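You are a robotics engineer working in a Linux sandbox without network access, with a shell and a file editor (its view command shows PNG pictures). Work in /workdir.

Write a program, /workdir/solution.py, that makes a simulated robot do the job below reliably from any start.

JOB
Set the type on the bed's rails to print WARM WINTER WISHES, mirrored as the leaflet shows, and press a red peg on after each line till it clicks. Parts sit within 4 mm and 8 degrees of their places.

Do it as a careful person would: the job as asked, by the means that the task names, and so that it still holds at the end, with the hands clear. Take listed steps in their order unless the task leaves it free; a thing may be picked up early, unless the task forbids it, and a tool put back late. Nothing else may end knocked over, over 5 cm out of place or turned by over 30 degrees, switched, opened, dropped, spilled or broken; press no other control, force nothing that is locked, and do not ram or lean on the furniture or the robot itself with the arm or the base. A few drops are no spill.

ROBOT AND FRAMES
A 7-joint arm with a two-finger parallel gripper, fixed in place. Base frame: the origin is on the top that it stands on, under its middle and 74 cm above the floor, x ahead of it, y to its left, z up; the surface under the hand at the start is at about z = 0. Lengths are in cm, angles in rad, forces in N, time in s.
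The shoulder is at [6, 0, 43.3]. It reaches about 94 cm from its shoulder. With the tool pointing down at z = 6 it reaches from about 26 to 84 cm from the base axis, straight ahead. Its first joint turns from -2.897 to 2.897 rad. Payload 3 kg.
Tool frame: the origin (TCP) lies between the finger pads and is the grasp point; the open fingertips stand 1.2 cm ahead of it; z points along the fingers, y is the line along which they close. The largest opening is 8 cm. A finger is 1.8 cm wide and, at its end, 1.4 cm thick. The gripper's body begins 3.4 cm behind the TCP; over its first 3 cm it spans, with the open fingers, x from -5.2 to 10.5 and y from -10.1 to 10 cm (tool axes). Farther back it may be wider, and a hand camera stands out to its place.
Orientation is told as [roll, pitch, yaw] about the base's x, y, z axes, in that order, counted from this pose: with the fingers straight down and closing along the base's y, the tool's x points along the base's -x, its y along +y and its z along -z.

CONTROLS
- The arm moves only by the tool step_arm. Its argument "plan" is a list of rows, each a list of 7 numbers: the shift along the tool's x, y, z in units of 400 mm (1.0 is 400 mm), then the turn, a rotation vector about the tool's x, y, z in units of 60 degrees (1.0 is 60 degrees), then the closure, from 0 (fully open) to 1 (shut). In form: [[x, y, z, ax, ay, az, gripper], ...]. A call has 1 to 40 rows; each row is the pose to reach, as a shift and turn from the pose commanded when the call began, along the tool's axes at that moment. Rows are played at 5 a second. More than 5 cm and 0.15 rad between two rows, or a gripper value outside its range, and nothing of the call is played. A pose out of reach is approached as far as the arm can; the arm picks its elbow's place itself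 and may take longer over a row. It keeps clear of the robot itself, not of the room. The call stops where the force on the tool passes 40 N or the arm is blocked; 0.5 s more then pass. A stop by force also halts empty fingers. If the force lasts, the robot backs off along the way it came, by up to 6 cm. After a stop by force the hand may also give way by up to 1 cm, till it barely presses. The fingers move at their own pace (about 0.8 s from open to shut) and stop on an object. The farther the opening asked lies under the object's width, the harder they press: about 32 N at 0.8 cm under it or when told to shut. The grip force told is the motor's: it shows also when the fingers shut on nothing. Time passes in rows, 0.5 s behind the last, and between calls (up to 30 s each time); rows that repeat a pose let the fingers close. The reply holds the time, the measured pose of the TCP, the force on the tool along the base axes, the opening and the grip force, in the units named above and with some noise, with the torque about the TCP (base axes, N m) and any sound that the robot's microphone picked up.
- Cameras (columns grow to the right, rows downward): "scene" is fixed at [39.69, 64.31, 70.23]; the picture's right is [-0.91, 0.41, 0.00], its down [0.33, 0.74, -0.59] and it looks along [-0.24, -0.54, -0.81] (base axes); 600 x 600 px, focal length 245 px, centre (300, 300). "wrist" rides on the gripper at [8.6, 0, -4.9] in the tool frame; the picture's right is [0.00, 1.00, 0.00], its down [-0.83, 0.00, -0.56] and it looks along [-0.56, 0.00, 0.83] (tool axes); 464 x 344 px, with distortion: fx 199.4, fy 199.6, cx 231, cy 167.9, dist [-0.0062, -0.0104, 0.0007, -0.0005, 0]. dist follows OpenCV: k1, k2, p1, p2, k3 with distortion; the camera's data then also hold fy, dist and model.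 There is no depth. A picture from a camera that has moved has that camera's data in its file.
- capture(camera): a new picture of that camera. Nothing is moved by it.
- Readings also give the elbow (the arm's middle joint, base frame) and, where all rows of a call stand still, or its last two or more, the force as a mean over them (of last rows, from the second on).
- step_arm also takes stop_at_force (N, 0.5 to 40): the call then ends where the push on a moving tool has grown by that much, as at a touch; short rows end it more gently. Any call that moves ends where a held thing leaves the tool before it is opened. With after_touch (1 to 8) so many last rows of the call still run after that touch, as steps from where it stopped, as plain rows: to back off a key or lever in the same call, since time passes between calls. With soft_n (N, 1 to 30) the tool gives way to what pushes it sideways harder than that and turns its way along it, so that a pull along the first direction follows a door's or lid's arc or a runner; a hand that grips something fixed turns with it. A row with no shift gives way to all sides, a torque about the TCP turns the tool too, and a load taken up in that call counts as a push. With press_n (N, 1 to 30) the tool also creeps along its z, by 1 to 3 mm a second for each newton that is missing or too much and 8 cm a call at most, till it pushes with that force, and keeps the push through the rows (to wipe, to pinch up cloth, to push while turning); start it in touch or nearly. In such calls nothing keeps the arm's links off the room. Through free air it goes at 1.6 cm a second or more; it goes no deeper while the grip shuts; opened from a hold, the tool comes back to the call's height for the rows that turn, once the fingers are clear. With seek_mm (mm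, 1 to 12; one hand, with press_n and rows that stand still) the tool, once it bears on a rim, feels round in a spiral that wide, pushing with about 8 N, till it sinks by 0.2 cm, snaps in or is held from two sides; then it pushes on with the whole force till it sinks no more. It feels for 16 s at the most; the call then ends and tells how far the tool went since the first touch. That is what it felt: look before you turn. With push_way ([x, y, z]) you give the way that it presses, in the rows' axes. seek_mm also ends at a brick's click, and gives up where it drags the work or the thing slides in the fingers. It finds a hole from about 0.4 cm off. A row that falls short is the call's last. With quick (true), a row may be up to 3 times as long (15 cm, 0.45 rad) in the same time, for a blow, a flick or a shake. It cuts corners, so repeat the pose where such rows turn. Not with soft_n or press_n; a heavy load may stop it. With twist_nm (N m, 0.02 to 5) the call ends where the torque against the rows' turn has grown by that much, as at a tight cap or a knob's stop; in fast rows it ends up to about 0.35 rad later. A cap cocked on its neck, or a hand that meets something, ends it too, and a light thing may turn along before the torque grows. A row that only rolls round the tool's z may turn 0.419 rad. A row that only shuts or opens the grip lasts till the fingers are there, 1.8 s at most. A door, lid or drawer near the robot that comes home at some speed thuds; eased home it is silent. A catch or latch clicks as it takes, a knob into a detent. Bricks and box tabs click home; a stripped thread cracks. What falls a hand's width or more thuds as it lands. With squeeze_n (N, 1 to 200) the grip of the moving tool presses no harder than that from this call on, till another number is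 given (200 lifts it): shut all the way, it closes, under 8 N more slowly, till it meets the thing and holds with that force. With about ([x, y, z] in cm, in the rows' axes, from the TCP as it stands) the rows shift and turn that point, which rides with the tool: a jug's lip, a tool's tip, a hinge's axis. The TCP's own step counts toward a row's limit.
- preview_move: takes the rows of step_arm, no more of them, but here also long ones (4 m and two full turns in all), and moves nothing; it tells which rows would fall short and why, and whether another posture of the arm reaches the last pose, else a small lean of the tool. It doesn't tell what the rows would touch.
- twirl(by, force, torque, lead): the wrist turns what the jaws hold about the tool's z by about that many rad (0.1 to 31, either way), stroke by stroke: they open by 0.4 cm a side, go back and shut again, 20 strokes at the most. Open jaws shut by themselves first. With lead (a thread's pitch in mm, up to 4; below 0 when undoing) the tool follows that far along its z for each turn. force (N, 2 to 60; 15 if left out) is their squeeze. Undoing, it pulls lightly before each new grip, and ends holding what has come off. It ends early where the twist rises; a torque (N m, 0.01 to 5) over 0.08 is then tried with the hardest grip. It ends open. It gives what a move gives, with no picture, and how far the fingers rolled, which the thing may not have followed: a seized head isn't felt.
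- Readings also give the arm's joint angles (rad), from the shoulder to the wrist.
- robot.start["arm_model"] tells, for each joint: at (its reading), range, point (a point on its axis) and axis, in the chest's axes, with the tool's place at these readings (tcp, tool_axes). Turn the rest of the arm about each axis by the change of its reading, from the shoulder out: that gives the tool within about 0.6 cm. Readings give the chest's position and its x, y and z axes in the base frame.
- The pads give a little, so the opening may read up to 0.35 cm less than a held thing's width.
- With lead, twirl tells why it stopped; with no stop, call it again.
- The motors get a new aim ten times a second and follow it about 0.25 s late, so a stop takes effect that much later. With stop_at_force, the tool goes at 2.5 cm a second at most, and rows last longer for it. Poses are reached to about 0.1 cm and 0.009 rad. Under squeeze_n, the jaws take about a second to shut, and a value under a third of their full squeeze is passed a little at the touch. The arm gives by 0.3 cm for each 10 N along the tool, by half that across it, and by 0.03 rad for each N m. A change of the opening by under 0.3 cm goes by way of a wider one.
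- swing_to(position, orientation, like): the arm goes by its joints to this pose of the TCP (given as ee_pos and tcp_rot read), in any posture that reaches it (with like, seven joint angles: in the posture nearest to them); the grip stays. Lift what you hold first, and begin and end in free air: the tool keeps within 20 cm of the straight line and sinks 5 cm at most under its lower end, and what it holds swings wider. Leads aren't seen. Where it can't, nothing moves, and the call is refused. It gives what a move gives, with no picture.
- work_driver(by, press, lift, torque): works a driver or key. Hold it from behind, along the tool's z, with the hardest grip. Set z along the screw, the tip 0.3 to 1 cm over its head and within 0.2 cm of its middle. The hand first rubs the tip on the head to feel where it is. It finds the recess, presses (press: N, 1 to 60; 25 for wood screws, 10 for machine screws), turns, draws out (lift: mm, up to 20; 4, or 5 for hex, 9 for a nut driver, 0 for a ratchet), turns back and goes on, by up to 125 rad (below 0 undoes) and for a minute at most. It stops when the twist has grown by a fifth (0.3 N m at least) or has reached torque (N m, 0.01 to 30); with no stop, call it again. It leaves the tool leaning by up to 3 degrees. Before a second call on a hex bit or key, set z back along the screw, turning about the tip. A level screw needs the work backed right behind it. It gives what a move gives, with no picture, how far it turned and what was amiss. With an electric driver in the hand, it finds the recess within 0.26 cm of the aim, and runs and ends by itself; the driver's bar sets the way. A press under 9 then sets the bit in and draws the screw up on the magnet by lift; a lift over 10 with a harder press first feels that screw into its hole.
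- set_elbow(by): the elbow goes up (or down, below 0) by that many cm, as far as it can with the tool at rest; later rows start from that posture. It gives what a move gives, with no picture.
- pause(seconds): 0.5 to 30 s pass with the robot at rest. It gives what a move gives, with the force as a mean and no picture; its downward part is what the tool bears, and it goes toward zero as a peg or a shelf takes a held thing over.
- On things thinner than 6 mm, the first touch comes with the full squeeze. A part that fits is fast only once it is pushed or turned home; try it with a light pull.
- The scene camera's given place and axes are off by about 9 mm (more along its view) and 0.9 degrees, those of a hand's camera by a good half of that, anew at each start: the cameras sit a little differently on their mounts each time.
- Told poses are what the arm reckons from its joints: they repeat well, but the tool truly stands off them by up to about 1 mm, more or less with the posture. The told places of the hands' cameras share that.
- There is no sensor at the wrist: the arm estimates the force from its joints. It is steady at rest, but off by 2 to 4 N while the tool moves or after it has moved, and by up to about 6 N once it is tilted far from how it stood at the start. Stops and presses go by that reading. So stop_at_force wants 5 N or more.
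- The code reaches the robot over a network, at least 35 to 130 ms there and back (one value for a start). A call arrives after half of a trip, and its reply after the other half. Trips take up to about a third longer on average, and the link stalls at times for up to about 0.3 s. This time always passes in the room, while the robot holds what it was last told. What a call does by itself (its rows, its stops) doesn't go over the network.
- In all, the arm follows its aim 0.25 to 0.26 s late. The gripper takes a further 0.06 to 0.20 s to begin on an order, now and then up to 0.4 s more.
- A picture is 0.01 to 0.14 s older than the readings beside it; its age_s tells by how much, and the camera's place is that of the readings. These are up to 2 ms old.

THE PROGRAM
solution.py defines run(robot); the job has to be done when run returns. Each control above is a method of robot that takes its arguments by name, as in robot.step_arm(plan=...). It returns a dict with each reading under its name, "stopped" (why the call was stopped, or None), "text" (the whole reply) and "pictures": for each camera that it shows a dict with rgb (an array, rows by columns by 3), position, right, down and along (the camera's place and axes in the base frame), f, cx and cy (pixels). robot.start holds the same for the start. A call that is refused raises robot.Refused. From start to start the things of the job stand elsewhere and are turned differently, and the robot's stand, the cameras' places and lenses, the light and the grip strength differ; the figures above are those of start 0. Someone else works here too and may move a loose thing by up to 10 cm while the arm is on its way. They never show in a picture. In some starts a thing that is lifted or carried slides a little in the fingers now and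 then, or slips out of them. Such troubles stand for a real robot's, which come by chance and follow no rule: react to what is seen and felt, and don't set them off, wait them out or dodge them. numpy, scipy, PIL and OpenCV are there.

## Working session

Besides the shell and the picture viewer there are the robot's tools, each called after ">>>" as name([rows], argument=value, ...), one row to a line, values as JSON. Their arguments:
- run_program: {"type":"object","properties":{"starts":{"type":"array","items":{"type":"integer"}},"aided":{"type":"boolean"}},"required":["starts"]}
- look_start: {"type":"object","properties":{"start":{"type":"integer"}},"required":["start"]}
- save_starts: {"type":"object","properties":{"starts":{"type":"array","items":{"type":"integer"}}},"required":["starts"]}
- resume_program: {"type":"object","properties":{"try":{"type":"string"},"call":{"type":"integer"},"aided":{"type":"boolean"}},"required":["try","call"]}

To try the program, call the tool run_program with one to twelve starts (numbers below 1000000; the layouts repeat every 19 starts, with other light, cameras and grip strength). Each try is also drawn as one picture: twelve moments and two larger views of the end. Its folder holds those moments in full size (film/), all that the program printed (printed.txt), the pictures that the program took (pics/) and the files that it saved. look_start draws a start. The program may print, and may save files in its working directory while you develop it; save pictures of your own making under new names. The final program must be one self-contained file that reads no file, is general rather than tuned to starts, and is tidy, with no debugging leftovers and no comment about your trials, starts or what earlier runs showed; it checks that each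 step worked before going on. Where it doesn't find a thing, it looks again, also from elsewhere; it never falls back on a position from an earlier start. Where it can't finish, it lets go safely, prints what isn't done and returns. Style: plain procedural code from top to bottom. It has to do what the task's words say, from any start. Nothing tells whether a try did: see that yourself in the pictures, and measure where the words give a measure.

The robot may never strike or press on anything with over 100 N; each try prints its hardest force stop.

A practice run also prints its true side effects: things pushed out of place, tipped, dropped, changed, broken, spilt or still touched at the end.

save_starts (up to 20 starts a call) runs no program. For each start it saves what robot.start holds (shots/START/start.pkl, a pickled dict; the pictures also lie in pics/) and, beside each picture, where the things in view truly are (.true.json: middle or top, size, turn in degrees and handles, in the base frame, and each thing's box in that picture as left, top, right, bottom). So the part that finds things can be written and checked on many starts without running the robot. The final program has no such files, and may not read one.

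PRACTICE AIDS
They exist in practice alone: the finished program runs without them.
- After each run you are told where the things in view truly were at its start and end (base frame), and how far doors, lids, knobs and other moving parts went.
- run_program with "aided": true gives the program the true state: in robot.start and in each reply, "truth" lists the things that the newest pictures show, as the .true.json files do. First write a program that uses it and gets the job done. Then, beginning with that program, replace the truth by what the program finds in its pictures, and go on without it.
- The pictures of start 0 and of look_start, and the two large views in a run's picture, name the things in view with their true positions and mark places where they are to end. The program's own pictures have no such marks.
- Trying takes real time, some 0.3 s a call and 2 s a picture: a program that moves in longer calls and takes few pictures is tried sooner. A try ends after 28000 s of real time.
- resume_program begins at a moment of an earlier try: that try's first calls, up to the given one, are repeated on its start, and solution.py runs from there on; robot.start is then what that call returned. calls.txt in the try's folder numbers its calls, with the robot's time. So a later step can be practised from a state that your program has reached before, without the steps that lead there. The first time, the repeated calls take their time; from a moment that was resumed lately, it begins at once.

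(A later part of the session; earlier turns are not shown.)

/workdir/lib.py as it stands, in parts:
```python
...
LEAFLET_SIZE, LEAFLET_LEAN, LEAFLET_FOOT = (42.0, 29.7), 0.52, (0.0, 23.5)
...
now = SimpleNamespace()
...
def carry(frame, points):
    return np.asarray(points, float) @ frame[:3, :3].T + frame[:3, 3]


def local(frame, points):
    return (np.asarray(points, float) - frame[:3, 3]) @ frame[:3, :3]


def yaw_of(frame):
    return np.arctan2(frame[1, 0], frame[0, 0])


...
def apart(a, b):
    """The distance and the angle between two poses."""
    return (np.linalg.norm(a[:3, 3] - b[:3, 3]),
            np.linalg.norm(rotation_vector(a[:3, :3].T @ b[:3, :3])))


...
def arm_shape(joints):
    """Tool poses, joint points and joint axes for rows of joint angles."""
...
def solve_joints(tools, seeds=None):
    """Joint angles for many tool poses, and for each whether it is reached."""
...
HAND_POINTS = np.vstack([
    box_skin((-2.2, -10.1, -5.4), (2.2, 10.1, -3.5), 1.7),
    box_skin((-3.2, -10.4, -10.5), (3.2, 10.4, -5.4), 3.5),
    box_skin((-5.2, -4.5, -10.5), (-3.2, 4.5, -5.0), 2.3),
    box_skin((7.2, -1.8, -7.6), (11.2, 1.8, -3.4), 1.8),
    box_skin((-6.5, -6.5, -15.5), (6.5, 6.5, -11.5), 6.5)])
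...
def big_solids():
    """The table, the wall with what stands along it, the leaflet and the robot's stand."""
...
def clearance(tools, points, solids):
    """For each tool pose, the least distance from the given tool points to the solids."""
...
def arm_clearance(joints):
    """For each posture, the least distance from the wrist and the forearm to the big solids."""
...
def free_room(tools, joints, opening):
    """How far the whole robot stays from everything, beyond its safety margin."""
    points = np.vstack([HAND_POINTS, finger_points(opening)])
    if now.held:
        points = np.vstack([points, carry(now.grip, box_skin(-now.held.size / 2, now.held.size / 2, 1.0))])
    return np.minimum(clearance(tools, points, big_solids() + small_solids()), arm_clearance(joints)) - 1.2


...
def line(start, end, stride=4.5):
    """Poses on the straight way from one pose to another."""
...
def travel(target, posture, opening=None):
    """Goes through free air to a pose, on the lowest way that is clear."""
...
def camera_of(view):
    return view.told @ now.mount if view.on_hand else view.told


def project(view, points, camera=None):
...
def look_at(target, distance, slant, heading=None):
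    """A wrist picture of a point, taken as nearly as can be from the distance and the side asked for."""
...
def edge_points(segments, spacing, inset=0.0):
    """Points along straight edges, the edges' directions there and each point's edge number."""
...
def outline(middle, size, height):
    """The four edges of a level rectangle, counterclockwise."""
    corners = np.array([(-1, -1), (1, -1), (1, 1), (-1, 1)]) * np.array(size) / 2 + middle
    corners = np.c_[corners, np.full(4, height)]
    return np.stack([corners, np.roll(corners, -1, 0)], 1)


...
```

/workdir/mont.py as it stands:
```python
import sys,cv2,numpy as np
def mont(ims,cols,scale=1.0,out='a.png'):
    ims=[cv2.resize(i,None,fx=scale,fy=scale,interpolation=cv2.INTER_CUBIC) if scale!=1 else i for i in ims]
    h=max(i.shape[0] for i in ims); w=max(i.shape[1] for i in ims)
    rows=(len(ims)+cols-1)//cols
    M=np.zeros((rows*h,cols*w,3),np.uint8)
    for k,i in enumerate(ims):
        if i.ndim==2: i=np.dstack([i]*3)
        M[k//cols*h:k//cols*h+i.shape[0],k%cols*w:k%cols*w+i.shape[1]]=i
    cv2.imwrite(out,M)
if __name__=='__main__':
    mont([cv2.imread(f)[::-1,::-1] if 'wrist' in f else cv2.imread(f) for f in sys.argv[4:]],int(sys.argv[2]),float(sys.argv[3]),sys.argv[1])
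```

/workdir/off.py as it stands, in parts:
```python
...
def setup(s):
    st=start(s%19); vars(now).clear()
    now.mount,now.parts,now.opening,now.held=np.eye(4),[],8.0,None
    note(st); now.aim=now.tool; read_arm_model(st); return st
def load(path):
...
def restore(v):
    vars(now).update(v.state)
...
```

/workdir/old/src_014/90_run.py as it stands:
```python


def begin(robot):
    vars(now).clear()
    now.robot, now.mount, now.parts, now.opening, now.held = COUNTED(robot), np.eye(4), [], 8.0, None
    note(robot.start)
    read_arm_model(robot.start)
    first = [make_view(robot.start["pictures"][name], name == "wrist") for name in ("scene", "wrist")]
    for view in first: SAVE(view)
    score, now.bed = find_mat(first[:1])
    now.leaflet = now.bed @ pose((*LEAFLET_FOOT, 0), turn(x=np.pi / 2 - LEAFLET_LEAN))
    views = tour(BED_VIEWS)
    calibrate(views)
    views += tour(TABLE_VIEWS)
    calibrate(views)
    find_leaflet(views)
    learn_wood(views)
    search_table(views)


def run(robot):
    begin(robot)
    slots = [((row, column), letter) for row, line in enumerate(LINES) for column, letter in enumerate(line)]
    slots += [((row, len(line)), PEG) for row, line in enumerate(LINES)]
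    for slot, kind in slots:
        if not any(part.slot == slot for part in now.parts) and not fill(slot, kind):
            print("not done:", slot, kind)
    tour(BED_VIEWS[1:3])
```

```bash
cd /workdir && cat src/80_hand.py | tail -n +401; cat src/90_run.py dbg.py
```

```text
    """Fills the slots in their order until a look over the bed finds all of them filled."""
    for _ in range(3):
        if not all(fill(slot) for slot in open_slots(slots)):
            return False
        check_slots()
        if not open_slots(slots):
            return True
    return False


# ---------------------------------------------------------------- the job

def survey():
    """Finds the bed, the leaflet and the parts; tells whether the bed was found."""
    first = [make_view(now.robot.start["pictures"][name], name == "wrist") for name in ("scene", "wrist")]
    for view in first: SAVE(view)
    far = first[:1]
    for swerve in (0.0, 0.6, -0.6):
        score, now.bed = find_mat(far)
        DBG('mat', score)
        now.leaflet = now.bed @ pose((*LEAFLET_FOOT, 0), turn(x=np.pi / 2 - LEAFLET_LEAN))
        views = tour(BED_VIEWS, swerve)
        if views and calibrate(views):
            views += tour(TABLE_VIEWS)
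            calibrate(views)
            find_leaflet(views)
            learn_wood(views)
            search_table(views)
            return True
        now.mount = np.eye(4)
        far = views + [snap("scene")]
    return False


def run(robot):
    vars(now).clear()
    vars(now).update(robot=COUNTED(robot), mount=np.eye(4), parts=[], held=None, opening=8.0, rail_offset=0.0)
    note(robot.start)
    read_arm_model(robot.start)
    blocks = [(row, column) for row, letters in enumerate(LINES) for column in range(len(letters))]
    pegs = [(row, len(letters)) for row, letters in enumerate(LINES)]
    if survey():
        if complete(blocks):
            complete(blocks + pegs)
        tour(BED_VIEWS[:1])
    else:
        print("The bed was not found.")
    for row, column in open_slots(blocks + pegs):
        print(f"Not done: line {row + 1}, place {column + 1} ({kind_for((row, column))}).")


import pickle as _pk, time as _tm
_T0 = _tm.time(); _N = [0]; _V = []; _CALLS = [0]
def DBG(*a):
    with open("log.txt", "a") as f: print('[%d %d c%d v%d]' % (_tm.time() - _T0, getattr(now, 'reply', {}).get('clock', 0), _CALLS[0], _N[0] - 1), *[np.round(x, 2).tolist() if isinstance(x, (np.ndarray, float)) else x for x in a], file=f)
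def _state():
    return {k: v for k, v in vars(now).items() if k not in ('robot', 'views')} | {'reply': {k: v for k, v in now.reply.items() if k != 'pictures'}}
def SAVE(view):
    view.number = _N[0]; _N[0] += 1
    with open('views.pkl', 'ab') as f:
        _pk.dump({k: v for k, v in vars(view).items() if k in ('told', 'on_hand', 'tool', 'opening', 'rgb', 'focal', 'centre', 'dist', 'number')} | {'state': _state(), 'call': _CALLS[0], 'truth': getattr(now.robot, 'truth', None)}, f)
def CHECK(name):
    DBG('CHECK', name)
    _pk.dump(_state(), open('state_%d.pkl' % _CALLS[0], 'wb'))
def RESTORE(robot, path):
    vars(now).update(_pk.load(open('/workdir/runs/' + path, 'rb'))); now.robot = COUNTED(robot); _CALLS[0] = int(path.split('_')[-1][:-4])
class COUNTED:
    def __init__(self, robot): self.robot, self.start, self.Refused = robot, robot.start, robot.Refused
    def __getattr__(self, name):
        if name == 'truth': return None
        def call(**k):
            r = getattr(self.robot, name)(**k); _CALLS[0] += 1
            if 'truth' in r: self.truth = r['truth']
            if r.get('stopped') or 'heard' in r: DBG('STOP', name, str(r.get('stopped'))[:70], '| HEARD', r.get('heard'))
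            return r
        return call
```

```bash
cd /workdir && cat off.py sm.py sl.py v3.py sa.py; ls; ls runs | tail -15; ls runs/*016*10* | head -20
```

```text
import pickle,sys,types
sys.path.insert(0,'/workdir')
import lib
from lib import *
from geo import start,truth
from mont import mont
def setup(s):
    st=start(s%19); vars(now).clear()
    now.mount,now.parts,now.opening,now.held=np.eye(4),[],8.0,None
    note(st); now.aim=now.tool; read_arm_model(st); return st
def load(path):
    V=[]
    with open(path+'/views.pkl','rb') as f:
        while True:
            try: V.append(SimpleNamespace(maps={},**pickle.load(f)))
            except EOFError:
                if int(path.split('/')[-1][:3])<=5:
                    for v in V: v.centre=v.centre-0.5
                return V
import os,glob
np.set_printoptions(precision=3,suppress=True,linewidth=200)
def calib(run,n=None):
    s=int(run.split('start')[1]); setup(s); V=load(run); W=[v for v in V[2:] if v.on_hand]
    if os.path.exists(run+'/cal.pkl'): now.mount,now.bed=pickle.load(open(run+'/cal.pkl','rb'))
    else:
        now.bed=find_mat(V[:1])[1]; calibrate(W[:4]); calibrate(W[:n or 16]); pickle.dump((now.mount,now.bed),open(run+'/cal.pkl','wb'))
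    now.leaflet = now.bed @ pose((*LEAFLET_FOOT, 0), turn(x=np.pi / 2 - LEAFLET_LEAN))
    return s,W
def rect(v,frame,w,h,s,img=None):
    X,Y=np.meshgrid(np.arange(-w/2+s/2,w/2,s),np.arange(h/2-s/2,-h/2,-s))
    uv=project(v,carry(frame,np.dstack([X,Y,0*X]))).astype(np.float32)
    return cv2.remap(v.rgb if img is None else img,uv,None,cv2.INTER_CUBIC), cv2.remap(open_view(v),uv,None,cv2.INTER_LINEAR)
RUNS=sorted(glob.glob('runs/00[456]_*'))
lib.DBG=lambda *a:print(*[np.round(x, 2).tolist() if isinstance(x, (np.ndarray, float)) else x for x in a])

def prep(run):
    d=lib.DBG; lib.DBG=lambda *a:None
    s,W=calib(run); find_leaflet(W[:16]); learn_wood(W[:16]); lib.DBG=d
    return s,W
def short(t):
    n=t['name']; return '*' if 'snow' in n else 'o' if 'peg' in n else n.split()[1].upper() if 'letter' in n else n
def crop(v,c,half=3.2,px=160,parts=()):
    cam=camera_of(v); d=np.linalg.norm(c-cam[:3,3]); p=project(v,c); r=half*200/local(cam,c)[2]
    k=px/(2*r); M=np.array([[-k,0,px/2+k*p[0]],[0,-k,px/2+k*p[1]]])
    im=cv2.warpAffine(v.rgb[:,:,::-1],M,(px,px),flags=cv2.INTER_CUBIC)
    im=np.clip(im*(170/max(np.percentile(im,95),40)),0,255).astype(np.uint8).copy()
    for part in parts:
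        pts,shown=facing_edges(part,local(part.pose,cam[:3,3]))
        q=project(v,carry(part.pose,pts[shown]))@M[:,:2].T+M[:,2]
        for a in q: cv2.circle(im,(int(a[0]*8),int(a[1]*8)),6,(255,255,0),-1,cv2.LINE_AA,3)
    return im
def restore(v):
    vars(now).update(v.state)
def overlay(v,parts,scale=2.0,box_=None):
    im=cv2.resize(v.rgb[:,:,::-1],None,fx=scale,fy=scale,interpolation=cv2.INTER_CUBIC)
    im=np.clip(im*(190/max(np.percentile(im,95),40)),0,255).astype(np.uint8).copy()
    for part in parts:
        pts,shown=facing_edges(part,local(part.pose,camera_of(v)[:3,3])); sp=carry(part.pose,pts[shown])
        sp=sp[(local(camera_of(v),sp)[:,2]>2)&sees(v,sp)]
        for a in (project(v,sp)+.5)*scale-.5: cv2.circle(im,(int(a[0]*8),int(a[1]*8)),8,(255,255,0),-1,cv2.LINE_AA,3)
    if box_: im=im[int(box_[1]*scale):int(box_[3]*scale),int(box_[0]*scale):int(box_[2]*scale)]
    im=im[::-1,::-1].copy(); cv2.putText(im,str(v.number),(4,18),0,0.6,(0,255,255),2)
    return im
def show(v,scale=1.5,box_=None,marks=True):
    restore(v); return overlay(v,([now.held] if now.held else now.parts) if marks else [],scale,box_)
import sys,glob,re,os
for d in sorted(glob.glob('runs/%s*'%sys.argv[1]),key=lambda d:int(d.split('start')[1])):
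    L=open(d+'/log.txt').read().split('\n'); n=lambda k:sum(k in l for l in L)
    print('==',d[5:],L[-2].split(']')[0]+']','fills',n("'fill'"),'aside',n('] aside'),'lost',n('LOST'),'seek',n('] sought'),'snap',n('HEARD snap'),'scan',n('] scan'),'|',open(d+'/printed.txt').read().strip().replace('\n',' ')[:40])
    for l in L:
        t=l.split('] ',1)[-1]; w=t.split()
        f=[float(x) for x in re.findall(r'-?\d+\.?\d*(?:e-?\d+)?',t)]
        bad=False
        if not w: continue
        if w[0]=='STOP': bad=not ('changed by as much' in t or 'it sank' in t) or not ('HEARD None' in t or 'HEARD snap' in t)
        elif w[0]=='again': bad=len(w)<4 or w[1]!=w[2] and w[1]!='?' or f[1]<0.6 or max(map(abs,f[3:6]))>0.8
        elif w[0]=='placed': bad=f[0]<0.55 or max(map(abs,f[2:5]))>0.2
        elif w[0]=='travel': bad=f[1]<-0.5
        elif w[0]=='shut': bad=not -0.25<f[0]-f[1]<0.1
        elif w[0]=='grip': bad=f[0]<0.42 or max(map(abs,f[1:4]))>0.25 or abs(f[5])>4
        elif w[0] in ('CHECK','before','down','slid','sought','aside','calib','leaflet'): bad=False
        else: bad=True
        if bad and len(sys.argv)<3: print('  ',l[:170])
import sys,re
run,a,b=sys.argv[1],int(sys.argv[2]),int(sys.argv[3]); skip=sys.argv[4].split(',') if len(sys.argv)>4 else ['travel']
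for l in open('runs/%s/log.txt'%run.replace('_','_start')):
    h,t=l.strip().split('] ',1); c=int(h.split()[2][1:])
    if a<=c<=b and t.split()[0] not in skip and 'changed by as' not in t: print(*h.split()[2:],t.replace(', ',',')[:130])
from off import *
cols,scale,mode=int(sys.argv[1]),float(sys.argv[2]),sys.argv[3]; ims=[]; setup(0)
b=(180,195,284,305) if "h" in mode else (130,90,334,320) if 'c' in mode else (110,60,354,330) if 'w' in mode else None
for a in sys.argv[4:]:
    r,ks=a.split(':'); N={v.number:v for v in load('runs/'+r.replace('_','_start'))}
    ims+=[show(N[int(k)],scale,b,'m' in mode) for k in ks.split(',')]
mont(ims,cols,1,'a.png')
import sys,glob,re
for d in sorted(glob.glob('runs/%s*'%sys.argv[1]),key=lambda d:int(d.split('start')[1])):
    out=[];last=None;slot=None
    for l in open(d+'/log.txt'):
        h,t=l.strip().split('] ',1); w=t.split(); v=h.split()[-1]
        if w[0]=='CHECK': slot=w[-1][1]; c=h.split()[2]
        if w[0]=='again' and len(w)>3: last='%s%s'%(w[2],w[-1].split('.')[0])
        if w[0]=='shut': tot=w[3]; tl=w[4].split('.')[0]
        if w[0]=='aside': out.append('%s:%s[%s,%s>%s]'%(c,last,tot[:3],tl,'/'.join(x.split('.')[0] for x in w[4:]) or 'X'))
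        if w[0] in('LOST','UNSUITED','AMISS'): out.append(c+v+':'+t[:34])
    print(d[5:],' '.join(out),'\n')
a.png
b.png
base.py
big.txt
build.sh
c.png
c6.pkl
cal.pkl
dbg.py
exp1.py
exp2.py
exp3.py
exp4.py
exp5.py
geo.py
glyphs.pkl
lib.py
mont.py
off.py
old
pegs.pkl
pics
runs
sa.py
shots
sl.py
sm.py
solution.py
src
start0
t1.py
t10.py
t11.py
t12.py
t13.py
t14.py
t15.py
t16.py
t17.py
t18.py
t19.py
t2.py
t20.py
t21.py
t3.py
t4.py
t5.py
t6.py
t7.py
t8.py
t9.py
v1.py
v2.py
v3.py
014_start4
014_start8
015_start25
016_start10
016_start11
016_start15
016_start16
016_start17
016_start18
016_start2
016_start3
016_start5
016_start6
016_start7
016_start9
calls.txt
film
film.png
log.txt
pics
printed.txt
solution.py
state_114.pkl
state_130.pkl
state_144.pkl
state_161.pkl
state_177.pkl
state_193.pkl
state_212.pkl
state_228.pkl
state_232.pkl
state_236.pkl
state_251.pkl
state_266.pkl
state_297.pkl
```

```bash
cd /workdir && cat t13.py t14.py t21.py t12.py exp4.py
```

```text
from off import *
for run in sorted(glob.glob('runs/%s*'%sys.argv[1])):
  V=load(run); setup(0); last=None; E=[]
  for v,w in zip(V[18:],V[19:]+[V[-1]]):
    restore(v)
    if not now.held: last=None; continue
    T=[t for t in v.truth or [] if np.linalg.norm(np.array(t['centre'])-v.tool[:3,3])<2.5 and ('block' in t['name'] or 'peg' in t['name'])]
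    t=min(T,key=lambda t:np.linalg.norm(np.array(t['centre'])-v.tool[:3,3]),default=None)
    if t:
        d=local(v.tool,t['centre'])-now.grip[:3,3]; tilt=np.degrees(np.arccos(np.clip(now.held.pose[2,2],-1,1))); E.append(d)
        if np.abs(d).max()>0.25 or abs(tilt-t['tilt'])>3: print(run[5:],v.number,short(t),now.held.kind,'err',d.round(2),'tilt',round(tilt),t['tilt'],'first' if last is None else '')
    last=v
  print(run,len(E),np.mean(E,0),np.std(E,0))
from off import *
import multiprocessing as mp, time
cv2.setNumThreads(1)
def one(run):
  V=load(run); setup(0); out=[]; ims=[]; rng=np.random.default_rng(0)
  for v in V[18:]:
    restore(v)
    if not now.held or local(now.bed,v.tool[:3,3])[2]<4.2: continue
    T=[t for t in v.truth or [] if np.linalg.norm(np.array(t['centre'])-v.tool[:3,3])<2.5 and ('block' in t['name'] or 'peg' in t['name'])]
    t=min(T,key=lambda t:np.linalg.norm(np.array(t['centre'])-v.tool[:3,3]),default=None)
    g0=now.grip.copy(); t0=time.time(); a=measure_grip(v); dt=time.time()-t0; ga=np.linalg.inv(now.tool)@a.pose
    now.grip=pose(g0[:3,3]+[rng.uniform(-.6,.6),0,rng.uniform(-.6,.2)],turn(y=rng.uniform(-.4,.4))@g0[:3,:3]); now.held.pose=now.tool@now.grip
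    b=measure_grip(v); gb=np.linalg.inv(now.tool)@b.pose
    e=local(v.tool,t['centre'])-ga[:3,3] if t else np.full(3,np.nan)
    rot=lambda x,y:np.degrees(rotation_vector(x[:3,:3]@y[:3,:3].T)[1])
    row=[*e,rot(ga,g0),*(gb[:3,3]-ga[:3,3])[[0,2]],rot(gb,ga),a.score,ga[0,3]-g0[0,3],dt]; out.append(row)
    if abs(row[3])>3 or np.abs(e).max()>0.25 or max(map(abs,row[4:6]))>0.12 or abs(row[6])>2.5 or a.score<0.55:
        print(run[5:],v.number,a.kind,np.round(row,2).tolist(),round(b.score,2)); ims+=[overlay(v,[p],2.2,(180,195,284,305)) for p in (a,b)]
  print(run,len(out),np.nanmean(out,0).round(2),np.nanstd(out,0).round(2)); return ims
with mp.Pool(2) as P: res=P.map(one,sorted(glob.glob('runs/%s*'%sys.argv[1])))
mont([i for r in res for i in r][:32],8,1,'a.png')
from off import *
import re, multiprocessing as mp
cv2.setNumThreads(1)
if not os.path.exists('pegs.pkl'):
    D=[]
    for run in sorted(glob.glob('runs/01[46]*')):
        V={v.number:v for v in load(run)}; n=0
        for l in open(run+'/log.txt'):
            m=re.match(r'\[.* v(\d+)\] again o',l)
            if m:
                v=V[int(m[1])]; restore(v); c=v.tool[:3,3]-5.5*UP; P=[p for p in now.parts if p.kind=='o']
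                p=min(P,key=lambda p:np.linalg.norm(p.pose[:3,3]-c))
                if np.linalg.norm(p.pose[:3,3]-c)<3 and n<14: D.append((run[5:],v,p)); n+=1
    pickle.dump(D,open('pegs.pkl','wb'))
D=pickle.load(open('pegs.pkl','rb')); setup(0)
def one(a):
    lib.PEG_RADIUS,lib.PEG_HEIGHT,lib.PEG_CHAMFER=a; part_edges.cache_clear(); S=[]
    for run,v,p in D[::3]:
        restore(v); forget(p)
        if p.pose[2,2]>0.99: S.append(fit_part(new_part('o',p.pose),[v]).score)
    return a,len(S),round(np.mean(S),3)
if __name__=='__main__':
  print(len(D))
  with mp.Pool(2) as P:
    for r in sorted(P.map(one,list(product((1.06,1.08,1.1,1.12,1.14),(2.1,2.2,2.3,2.4),(0.08,0.12,0.16,0.2)))),key=lambda r:-r[2])[:8]+[one((1.08,2.2,0.15))]: print(r)
from off import *
import time
for run in RUNS:
    if len(sys.argv)>1 and run.split('start')[1] not in sys.argv[1:]: continue
    s,W=prep(run); now.parts=pickle.load(open(run+'/parts.pkl','rb')); out=[]; t0=time.time()
    for p in now.parts:
        goal=now.bed@pose((0,0,BED_TOP+BLOCK_HEIGHT/2+.6)) if p.kind!='o' else now.bed@pose((-7,0,BED_TOP+2.4))
        g=direct_grasp(p,goal) if p.kind!='?' else None
        if g is None or g.total>2.5:
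            t1=time.time(); g=shifting_grasp(p); l=g and best_landing(p,g.grip,g.opening)
            out.append('%s t%d %s %s'%(p.kind,np.degrees(np.arccos(min(1,p.pose[2,2]))),local(now.bed,p.pose[:3,3])[:2].round().astype(int),'NONE' if g is None else '%.1f tilt%d sk%d cv%.1f'%(g.total,np.degrees(np.arccos(-g.tool[2,2])),np.degrees(apart(g.tool@g.grip,p.pose)[1]),g.cover))+(' NOLAND' if not l else ' ->%d/%d'%(np.degrees(np.arccos(-l[0][2,2])),np.degrees(np.arccos(min(1,(l[0]@g.grip)[2,2])))))+' %.0fs'%(time.time()-t1))
    print(s,out,flush=True)


def over(goal, height):
    return shifted(goal, height) @ np.linalg.inv(now.grip)

def T(tag, goal):
    DBG(tag, local(goal, (now.tool @ now.grip)[:3, 3]), np.array(now.reply['force']), [l for l in now.reply['text'].split('\n') if ':' not in l[:25] and not l.startswith('joints')], now.reply.get('mean force'))

def run(robot):
    RESTORE(robot, '011_start0/state_112.pkl')
    note(robot.start)
    goal = peg_pose(0)
    now.grip = pose((0.0, 0, 0.85), turn(y=np.pi) @ turn(z=np.pi) @ np.eye(3))
    now.grip = pose((0.0, 0, 0.85), np.linalg.inv(now.tool)[:3, :3] @ goal[:3, :3])
    tool = pose(now.tool[:3, 3], turn(z=yaw_of(now.tool) + np.pi) @ DOWN)
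    now.grip = pose((-0.05, 0, 0.85), tool[:3, :3].T @ goal[:3, :3])
    play([over(goal, 1.6 * UP)] * 2)
    play([over(goal, 1.5 * UP)] * 2)
    T('hover', goal); snap()
    ok = creep(over(goal, -0.3 * UP), 6, 0.1)
    T('down', goal); snap()
    for k in range(6):
        play([shifted(now.tool, UP * 0.1)] * 3)
        T('pull', goal)
    snap()
    play([shifted(now.tool, UP * 1.5)])
    T('up', goal)
    for d in (0.12, 0.2, 0.3):
        g = shifted(goal, now.bed[:3, 1] * d)
        play([over(g, 1.6 * UP)] * 2)
        play([over(g, 1.5 * UP)] * 2)
        T('hover', goal)
        ok = creep(over(g, -0.3 * UP), 6, 0.1)
        T('down', goal)
        play([now.tool] * 4, press_n=15, seek_mm=4)
        T('seek', goal)
        play([shifted(now.tool, UP * 1.5)])
```

```bash
cd /workdir && grep -n "STOP" runs/016_start10/log.txt | grep -v "changed by as" | head; python sl.py 016_10 228 330 travel | head -90
```

```text
443:[1322 998 c607 v162] STOP step_arm stopped in row 18: the force on the tool passed its limit at 40 N (the | HEARD None
c228 v55 placed E 1.06 0.89 [-0.1,-0.0,-0.0] [-0.05,-0.09,0.05]
c228 v55 CHECK ('fill',(1,5),'R')
c232 v57 again ? ? 2.0 0.72 0.0 [-0.01,-0.03,-0.47] tilt 90.33
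c232 v57 CHECK ('fill',(1,5),'R')
c236 v59 again ? ? 1.3 0.76 0.0 [0.02,0.0,-0.04] tilt 86.69
c236 v59 CHECK ('fill',(1,5),'R')
c238 v60 again ? ? 1.3 0.77 0.0 [0.01,0.02,0.45] tilt 89.47
c241 v60 shut 2.98 3.0 6.38 17.48 [1.8,-0.1,1.2]
c243 v61 grip ? 0.61 [-0.01,-0.04,-0.04] [0.07,0.01,-0.04] 2.98
c243 v61 aside
c244 v62 grip ? 0.66 [-0.01,0.0,0.01] [0.02,0.09,-0.03] 2.98
c244 v62 aside
c245 v63 grip ? 0.6 [0.0,0.0,0.01] [-0.01,-0.0,0.02] 2.98
c245 v63 aside
c246 v64 grip ? 0.64 [0.01,-0.01,0.0] [0.06,-0.12,-0.0] 2.98
c251 v65 again ? ? 1.3 0.75 0.0 [-0.0,-0.03,0.04] tilt 89.36
c251 v65 CHECK ('fill',(1,5),'R')
c254 v66 again ? ? 1.3 0.9 0.0 [0.03,-0.07,0.05] tilt 90.4
c257 v66 shut 2.98 3.0 3.99 51.49 [2.5,0.4,2.3]
c259 v67 grip ? 0.78 [0.04,0.02,-0.11] [0.14,1.24,-0.08] 2.98
c259 v67 aside [-15.85,-14.02,1.92] 16.75 22.92
c261 v68 grip ? 0.64 [0.25,-0.04,-0.19] [-0.13,-1.98,0.03] 2.98
c266 v69 again ? R 2.12 0.88 0.91 [-0.06,-0.17,-0.45] tilt 0.06
c266 v69 CHECK ('fill',(1,5),'R')
c268 v70 again R R 2.12 0.83 0.96 [-0.01,0.03,0.0] tilt 0.07
c271 v70 shut 2.94 3.0 0.01 0.52 [0.6,-0.6,1.1]
c274 v71 grip R 0.5 [0.1,-0.06,-0.24] [-0.09,-2.05,-0.03] 2.94
c278 v71 down [-0.14,0.06,0.26] 0.05 [-0.42,-0.14,1.6]
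c280 v71 down [-0.28,0.11,0.68] 0.15 [-0.35,0.07,2.7]
c282 v71 down [-0.14,-0.03,0.25] -0.05 [-0.28,1.13,2.1]
c284 v71 down [-0.23,0.16,0.74] 0.25 [-0.42,-0.14,1.2]
c286 v71 down [-0.14,-0.05,0.62] -0.15 [-0.07,2.62,0.6]
c289 v72 grip R 0.68 [-0.2,-0.01,0.23] [-0.01,1.84,-0.0] 2.94
c293 v72 down [-0.41,0.05,-0.03] 0.05 [-0.49,0.64,1.0]
c294 v72 slid [0.01,0.01,-0.03] [-1.27,1.13,0.5]
c297 v73 placed R 0.95 0.91 [0.05,0.02,-0.0] [-0.03,-0.03,-0.15]
c297 v73 CHECK ('fill',(2,0),'W')
c299 v74 again W W 3.02 1.03 0.96 [-0.02,0.01,-0.01] tilt 0.27
c302 v74 shut 2.94 3.02 0.11 0.31 [-0.1,-0.4,1.8]
c304 v75 grip W 0.59 [-0.02,-0.06,-0.01] [-0.1,0.45,-0.07] 2.94
c304 v75 aside [-10.04,-14.04,2.01] 0.47 0.0
c306 v76 grip W 0.65 [0.05,-0.03,0.02] [0.08,-0.15,-0.12] 2.94
c311 v77 again W W 3.02 0.89 0.95 [-0.04,-0.01,0.01] tilt 0.08
c311 v77 CHECK ('fill',(2,0),'W')
c313 v78 again W W 3.02 1.01 0.98 [0.07,0.07,0.0] tilt 0.4
c316 v78 shut 2.94 3.0 0.03 0.41 [1.9,-0.2,1.5]
c320 v79 grip W 0.75 [-0.02,0.04,-0.05] [0.02,-0.15,0.04] 2.94
c324 v79 down [-0.23,0.03,0.0] 0.03 [-0.64,0.21,2.1]
c325 v79 slid [-0.06,0.04,0.03] [-3.89,0.5,0.1]
c328 v80 placed W 0.97 0.96 [-0.04,0.05,-0.0] [0.07,-0.02,-0.05]
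c328 v80 CHECK ('fill',(2,1),'I')
```

```bash
cd /workdir && python sl.py 016_10 520 640 grip | head -70; grep -n "^ *60[5-8]\b" runs/016_start10/calls.txt | cut -c1-400
```

```text
c520 v137 again ? ? 2.0 0.79 0.0 [0.0,-0.05,0.0] tilt 90.0
c520 v137 CHECK ('fill',(2,5),'S')
c520 v137 travel 0 1.8 34
c522 v138 again ? ? 2.0 0.6 0.0 [0.07,-0.03,-0.0] tilt 89.84
c522 v138 travel 0 0.68 9
c525 v138 shut 2.96 3.0 4.07 0.23 [-0.2,-0.6,0.5]
c527 v139 aside [-2.08,-13.94,1.65] 0.26 90.0
c527 v139 travel 0 1.8 9
c534 v141 again ? ? 2.0 0.61 0.0 [0.11,-0.05,-0.12] tilt 89.86
c534 v141 CHECK ('fill',(2,5),'S')
c534 v141 travel 0 1.8 9
c536 v142 again ? ? 2.0 0.64 0.0 [-0.04,0.0,0.0] tilt 89.81
c536 v142 travel 0 0.68 9
c539 v142 shut 2.96 3.0 4.08 0.16 [0.3,-0.2,2.9]
c541 v143 aside [-2.05,-14.03,1.67] 0.11 90.0
c541 v143 travel 0 1.8 9
c548 v145 again ? ? 2.0 0.64 0.0 [0.07,-0.02,-0.12] tilt 89.89
c548 v145 CHECK ('fill',(2,5),'S')
c548 v145 travel 0 1.8 10
c550 v146 again ? ? 2.0 0.69 0.0 [0.04,-0.03,-0.0] tilt 89.73
c550 v146 travel 0 0.68 9
c553 v146 shut 2.96 3.0 4.08 0.53 [-0.4,-0.6,0.2]
c555 v147 aside [-2.09,-13.89,1.65] 1.15 90.0
c555 v147 travel 0 1.8 9
c562 v149 again ? ? 2.0 0.66 0.0 [0.09,-0.05,-0.12] tilt 89.8
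c562 v149 CHECK ('fill',(2,5),'S')
c562 v149 travel 0 1.8 10
c564 v150 again ? ? 2.0 0.69 0.0 [0.01,-0.01,-0.0] tilt 89.85
c564 v150 travel 0 0.68 10
c567 v150 shut 2.96 3.0 4.08 0.16 [0.9,-0.6,0.7]
c569 v151 aside [-2.12,-13.75,1.6] 0.11 90.0
c569 v151 travel 0 1.8 10
c576 v153 again ? ? 2.0 0.64 0.0 [0.06,-0.02,-0.14] tilt 90.02
c576 v153 CHECK ('fill',(2,5),'S')
c576 v153 travel 0 1.8 10
c578 v154 again ? ? 2.0 0.64 0.0 [-0.0,0.01,-0.0] tilt 89.97
c578 v154 travel 0 0.68 11
c581 v154 shut 2.96 3.0 4.09 0.26 [0.0,0.1,1.3]
c583 v155 aside [-2.09,-13.95,1.59] 0.28 90.0
c583 v155 travel 0 1.8 10
c590 v157 again ? ? 2.0 0.67 0.0 [0.07,-0.06,-0.06] tilt 89.76
c590 v157 CHECK ('fill',(2,5),'S')
c590 v157 travel 0 1.8 11
c592 v158 again ? ? 2.0 0.66 0.0 [-0.04,0.01,0.0] tilt 89.88
c592 v158 travel 0 0.68 11
c595 v158 shut 2.96 3.0 4.09 0.44 [-1.1,0.1,0.5]
c597 v159 aside [-2.06,-14.0,1.58] 0.07 90.0
c597 v159 travel 0 1.8 11
c604 v161 again ? ? 2.0 0.65 0.0 [0.13,-0.06,-0.11] tilt 89.79
c604 v161 CHECK ('fill',(2,5),'S')
c604 v161 travel 0 0.59 43
c606 v162 travel 7 0.16 83
c607 v162 STOP step_arm stopped in row 18: the force on the tool passed its limit at 40 N (the | HEARD None
c607 v162 travel 7 0.16 65
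c609 v163 scan ?ooo 20 []
c609 v163 CHECK ('fill',(2,5),'S')
c609 v163 travel 0 1.76 29
c611 v164 travel 0 1.8 31
c613 v165 travel 0 1.8 30
c615 v166 travel 0 1.8 32
c617 v167 travel 0 1.8 33
c619 v168 travel 0 1.8 34
c621 v169 travel 0 1.8 14
c623 v170 travel 0 1.8 13
c625 v171 travel 0 1.8 19
c627 v172 travel 0 1.0 22
c629 v173 travel 0 1.29 20
c631 v174 travel 0 1.8 13
c633 v175 travel 0 1.8 14
c635 v176 travel 0 1.8 19
605:605 998.6 s step_arm
606:606 998.7 s capture
607:607 1003.3 s step_arm
608:608 1008.0 s step_arm
```

```bash
cd /workdir && cat > t22.py <<'E'
from off import *
V={v.number:v for v in load('runs/016_start10')}; setup(10)
for k in (161,162,163):
    v=V[k]; restore(v); print(k, now.joints, now.tool[:3,3], local(now.bed,now.tool[:3,3]), 'elbow', now.reply['elbow'], local(now.bed,now.reply['elbow']))
print(now.bed)
v=V[162]; restore(v); t=V[163].tool; 
f=lib.follow
def fol(poses,opening=None):
    rows, last = [], now.tool
    for target, ahead in zip(poses, poses[1:] + [None]):
        distance, angle = apart(last, target if ahead is None else ahead)
        if ahead is None or distance > 4.5 or angle > 0.14:
            rows += line(last, target); last = target
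    j=now.joints
    for i,r in enumerate(rows):
        j=solve_joints([r],j)[0][0]
        print(i+1,r[:3,3].round(1),local(now.bed,r[:3,3]).round(1),r[:3,2].round(2),j.round(2),free_room([r],j[None],8.0).round(1))
lib.follow=fol
travel(t,solve_joints([t])[0][0],8.0)
E
python t22.py
```

```text
161 [ 0.85   0.565 -0.016  2.555  0.377  0.019  0.983] [36.06 28.31  6.64] [ -2.096 -14.067   6.64 ] elbow [21.89, 17.89, 65.6] [ 15.292 -16.72   65.6  ]
162 [ 0.754  1.094 -0.604  1.536  0.195  0.576  1.34 ] [75.97 13.13 10.25] [-19.58   24.888  10.25 ] elbow [31.91, 18.01, 51.8] [ 8.122 -9.719 51.8  ]
163 [ 0.426  0.927 -0.3    1.489  0.267  0.731  0.841] [76.58 12.02 13.8 ] [-19.226  26.105  13.8  ] elbow [34.29, 10.2, 56.01] [11.962 -2.514 56.01 ]
[[-0.707  0.707  0.    44.526]
 [-0.707 -0.707 -0.    16.881]
 [-0.     0.     1.     0.   ]
 [ 0.     0.     0.     1.   ]]
travel 0 1.38 17
1 [75.3 12.5  9.1] [-18.6  24.8   9.1] [ 0.13 -0.29 -0.95] [ 0.51  1.01 -0.34  1.53 -0.07  0.61  1.38] [1.5]
2 [75.1 12.3  9.4] [-18.4  24.9   9.4] [ 0.07 -0.2  -0.98] [ 0.32  0.96 -0.14  1.51 -0.16  0.66  1.3 ] [1.4]
3 [75.8 12.2 11.6] [-18.8  25.4  11.6] [ 0.04 -0.1  -0.99] [ 0.21  0.93 -0.02  1.5  -0.14  0.7   1.15] [1.5]
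4 [76.6 12.  13.8] [-19.2  26.1  13.8] [ 0.05 -0.05 -1.  ] [ 0.17  0.9   0.01  1.49 -0.11  0.72  1.05] [1.8]
```

View /workdir/runs/016_start10/film.png

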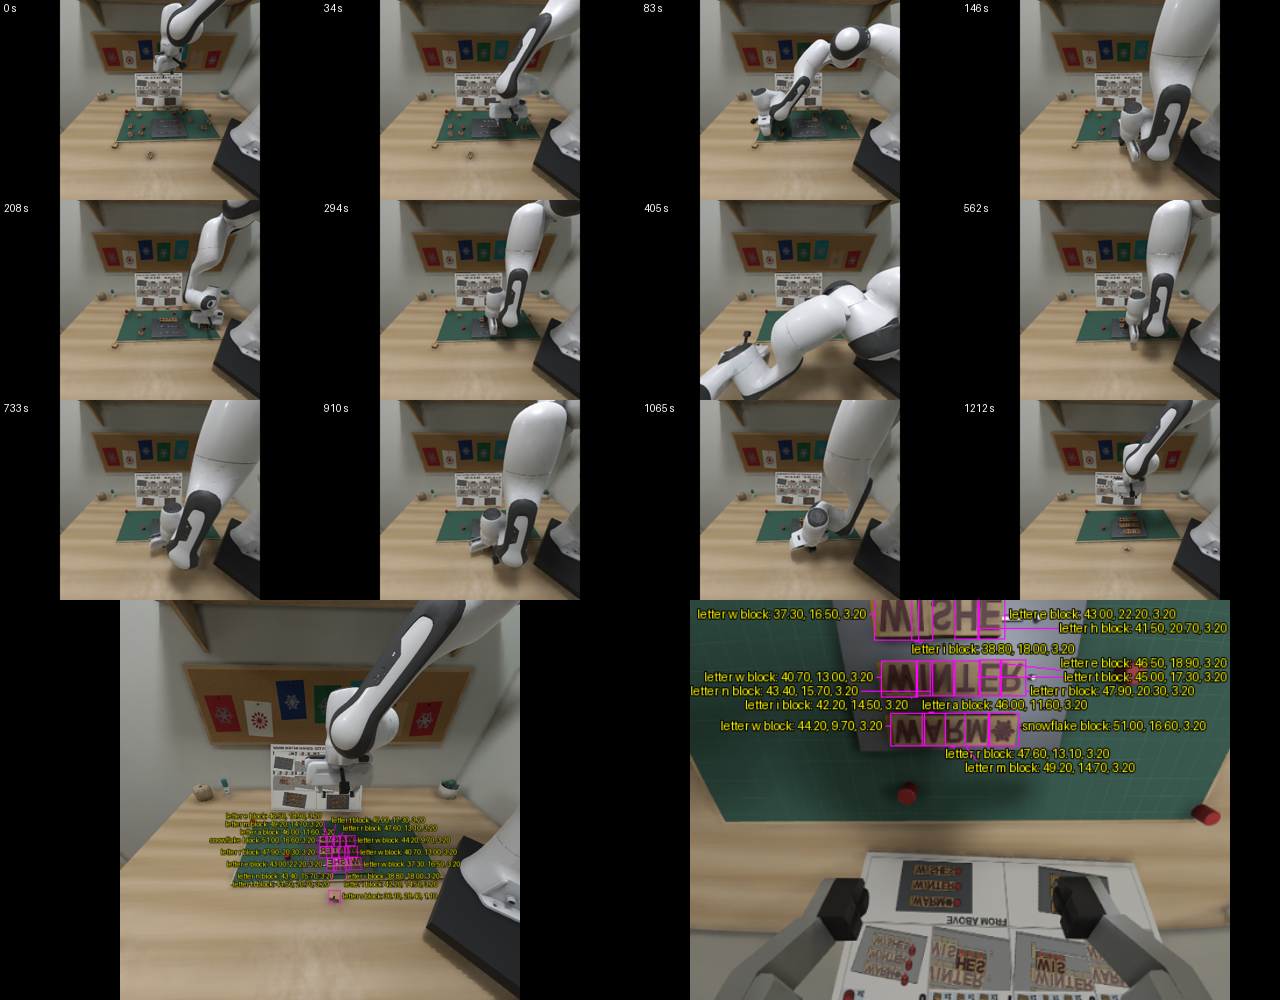

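```bash
cd /workdir && cat > t22.py <<'E'
from off import *
V={v.number:v for v in load('runs/016_start10')}; setup(10)
restore(V[161]); d=now.doubts[0]; print(local(now.bed,d))
v=V[162]; restore(v)
def fol(poses,opening=None):
    rows, last = [], now.tool
    for target, ahead in zip(poses, poses[1:] + [None]):
        distance, angle = apart(last, target if ahead is None else ahead)
        if ahead is None or distance > 4.5 or angle > 0.14:
            rows += line(last, target); last = target
    j=now.joints
    for i,r in enumerate(rows):
        j=solve_joints([r],j)[0][0]
        B=big_solids()
        tools, points, axes = arm_shape(j[None])
        print(i+1,local(now.bed,r[:3,3]).round(1),(r[:3,2]@now.bed[:3,:3]).round(2),j.round(2),[round(clearance([r],HAND_POINTS,[b])[0],1) for b in B[:5]],arm_clearance(j[None]).round(1),local(now.bed,points[0,5]).round())
    return True
lib.follow=fol; lib.snap=lambda:0
look_at(d,15,0.5,yaw_of(now.tool) + np.pi + 1.3 * np.sign(now.joints[6] + 0.8))
E
python t22.py; python v3.py 2 1.3 x 016_10:162,163
```

```text
[-19.2  26.2   1.3]
travel 7 0.16 83
1 [-19.5  24.8  14.5] [ 0.12  0.38 -0.92] [ 0.58  0.91 -0.4   1.58 -0.16  0.63  1.52] [np.float64(3.0), np.float64(3.0), np.float64(3.0), np.float64(3.0), np.float64(3.0)] [14.] [-14.  14.  33.]
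2 [-19.9  24.9  17. ] [ 0.12  0.38 -0.92] [ 0.41  0.84 -0.2   1.56 -0.39  0.71  1.5 ] [np.float64(3.0), np.float64(3.0), np.float64(3.0), np.float64(3.0), np.float64(3.0)] [15.2] [-14.  15.  36.]
3 [-20.3  24.8  16.7] [ 0.13  0.36 -0.92] [ 0.31  0.85 -0.08  1.52 -0.49  0.76  1.41] [np.float64(3.0), np.float64(3.0), np.float64(3.0), np.float64(3.0), np.float64(3.0)] [15.] [-14.  16.  36.]
4 [-20.6  24.8  16.5] [ 0.14  0.34 -0.93] [ 0.27  0.86 -0.02  1.49 -0.51  0.8   1.28] [np.float64(3.0), np.float64(3.0), np.float64(3.0), np.float64(3.0), np.float64(3.0)] [14.7] [-15.  16.  36.]
5 [-20.9  24.8  16.3] [ 0.14  0.32 -0.94] [ 0.25  0.88  0.01  1.45 -0.5   0.83  1.14] [np.float64(3.0), np.float64(3.0), np.float64(3.0), np.float64(3.0), np.float64(3.0)] [14.5] [-15.  16.  36.]
6 [-21.2  24.8  16.1] [ 0.15  0.3  -0.94] [ 0.24  0.9   0.02  1.42 -0.48  0.86  0.99] [np.float64(3.0), np.float64(3.0), np.float64(3.0), np.float64(3.0), np.float64(3.0)] [14.3] [-16.  17.  36.]
7 [-21.5  24.8  16. ] [ 0.15  0.28 -0.95] [ 0.24  0.91  0.03  1.39 -0.45  0.88  0.83] [np.float64(3.0), np.float64(3.0), np.float64(3.0), np.float64(3.0), np.float64(3.0)] [14.] [-16.  17.  36.]
8 [-21.7  24.8  15.9] [ 0.16  0.25 -0.95] [ 0.24  0.93  0.03  1.36 -0.42  0.9   0.68] [np.float64(3.0), np.float64(3.0), np.float64(3.0), np.float64(3.0), np.float64(3.0)] [13.8] [-17.  17.  36.]
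9 [-22.   24.8  15.8] [ 0.16  0.23 -0.96] [ 0.24  0.95  0.03  1.33 -0.39  0.93  0.53] [np.float64(3.0), np.float64(3.0), np.float64(3.0), np.float64(3.0), np.float64(3.0)] [13.5] [-17.  17.  36.]
10 [-22.2  24.8  15.8] [ 0.17  0.21 -0.96] [ 0.24  0.96  0.03  1.3  -0.36  0.95  0.37] [np.float64(3.0), np.float64(3.0), np.float64(3.0), np.float64(3.0), np.float64(2.5)] [13.3] [-17.  18.  37.]
11 [-22.4  24.9  15.8] [ 0.17  0.18 -0.97] [ 0.24  0.98  0.03  1.27 -0.32  0.98  0.22] [np.float64(3.0), np.float64(3.0), np.float64(3.0), np.float64(3.0), np.float64(1.9)] [13.] [-18.  18.  37.]
12 [-22.6  24.9  15.8] [ 0.17  0.16 -0.97] [ 0.23  0.99  0.03  1.24 -0.29  1.01  0.07] [np.float64(3.0), np.float64(3.0), np.float64(3.0), np.float64(3.0), np.float64(1.9)] [12.8] [-18.  18.  37.]
13 [-22.7  25.   15.9] [ 0.17  0.13 -0.98] [ 0.23  1.    0.03  1.2  -0.26  1.03 -0.09] [np.float64(3.0), np.float64(3.0), np.float64(3.0), np.float64(3.0), np.float64(1.7)] [12.5] [-18.  19.  37.]
14 [-22.9  25.1  16. ] [ 0.17  0.1  -0.98] [ 0.23  1.02  0.03  1.17 -0.23  1.06 -0.24] [np.float64(3.0), np.float64(3.0), np.float64(3.0), np.float64(3.0), np.float64(1.3)] [12.1] [-18.  19.  37.]
15 [-23.   25.3  16.2] [ 0.17  0.08 -0.98] [ 0.22  1.03  0.03  1.14 -0.2   1.09 -0.39] [np.float64(3.0), np.float64(3.0), np.float64(3.0), np.float64(3.0), np.float64(1.9)] [11.8] [-19.  20.  38.]
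16 [-23.   25.4  16.4] [ 0.17  0.05 -0.98] [ 0.22  1.04  0.02  1.11 -0.17  1.12 -0.54] [np.float64(3.0), np.float64(3.0), np.float64(3.0), np.float64(3.0), np.float64(2.8)] [11.4] [-19.  20.  38.]
17 [-23.2  25.6  12.2] [ 0.17  0.03 -0.99] [ 0.22  1.15  0.02  1.03 -0.15  1.1  -0.65] [np.float64(3.0), np.float64(3.0), np.float64(3.0), np.float64(3.0), np.float64(3.0)] [9.2] [-19.  21.  34.]
18 [-23.1  25.6   9.5] [ 0.17  0.03 -0.99] [ 0.22  1.2   0.01  1.   -0.14  1.08 -0.65] [np.float64(3.0), np.float64(3.0), np.float64(2.6), np.float64(3.0), np.float64(2.5)] [8.1] [-19.  21.  31.]
```

View /workdir/a.png

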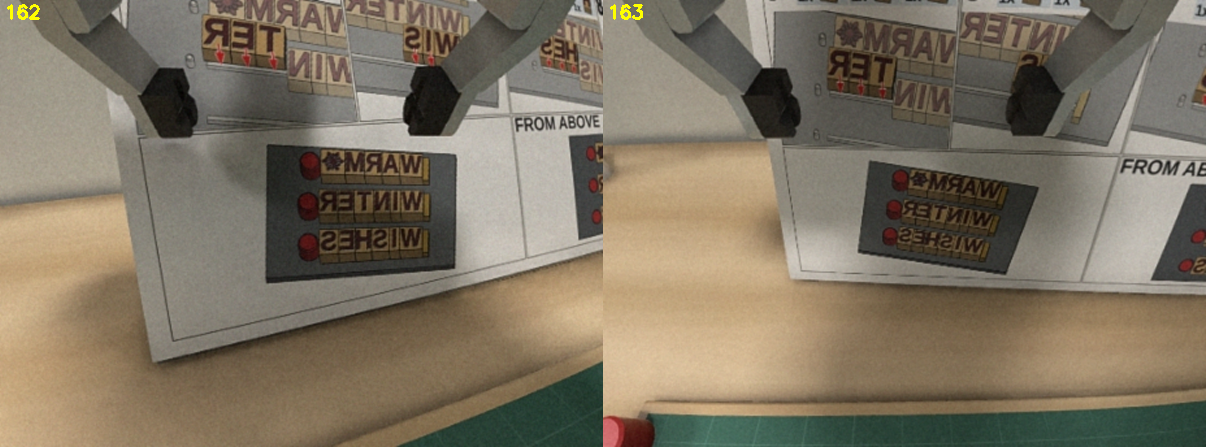

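```bash
cd /workdir && cat > t23.py <<'E'
from off import *
V={v.number:v for v in load('runs/016_start10')}; setup(10); ims=[]
for k in (162,163,2,0):
    v=V[k]; restore(V[162]); 
    if k==162: print(np.linalg.inv(now.bed)@now.leaflet)
    w,h=LEAFLET_SIZE
    pts,_,_=edge_points(outline((0,h/2),(w,h),0),0.5); sp=carry(now.leaflet,pts); sp=sp[local(camera_of(v),sp)[:,2]>2]
    im=v.rgb[:,:,::-1].copy()
    for a in project(v,sp): cv2.circle(im,(int(a[0]),int(a[1])),1,(255,255,0),-1)
    ims.append(cv2.resize(im[::-1,::-1],(600,445)))
mont(ims,2,1,'a.png')
E
python t23.py; grep leaflet runs/016_*/log.txt | cut -c1-120
```

```text
[[ 1.    -0.009  0.015  2.383]
 [ 0.018  0.497 -0.868 23.726]
 [ 0.     0.868  0.497  0.   ]
 [ 0.     0.     0.     1.   ]]
runs/016_start10/log.txt:[46 36 c32 v17] leaflet [2.38, 23.73] 1.0 368
runs/016_start11/log.txt:[48 37 c32 v17] leaflet [-1.45, 21.94] 1.04 514
runs/016_start15/log.txt:[46 38 c32 v17] leaflet [1.18, 23.53] 1.51 514
runs/016_start16/log.txt:[44 37 c32 v17] leaflet [0.76, 23.23] 0.38 493
runs/016_start17/log.txt:[48 36 c32 v17] leaflet [1.33, 23.33] 1.45 562
runs/016_start18/log.txt:[43 35 c32 v17] leaflet [-2.73, 23.64] -1.13 472
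runs/016_start2/log.txt:[49 37 c32 v17] leaflet [0.81, 23.05] 0.28 580
runs/016_start3/log.txt:[50 36 c32 v17] leaflet [-2.71, 22.26] -1.53 529
runs/016_start5/log.txt:[53 37 c32 v17] leaflet [-0.65, 23.12] 2.69 320
runs/016_start6/log.txt:[43 36 c32 v17] leaflet [0.74, 23.31] -2.21 576
runs/016_start7/log.txt:[50 38 c32 v17] leaflet [-0.14, 22.44] 0.01 512
runs/016_start9/log.txt:[42 36 c32 v17] leaflet [1.37, 23.93] -0.61 417
```

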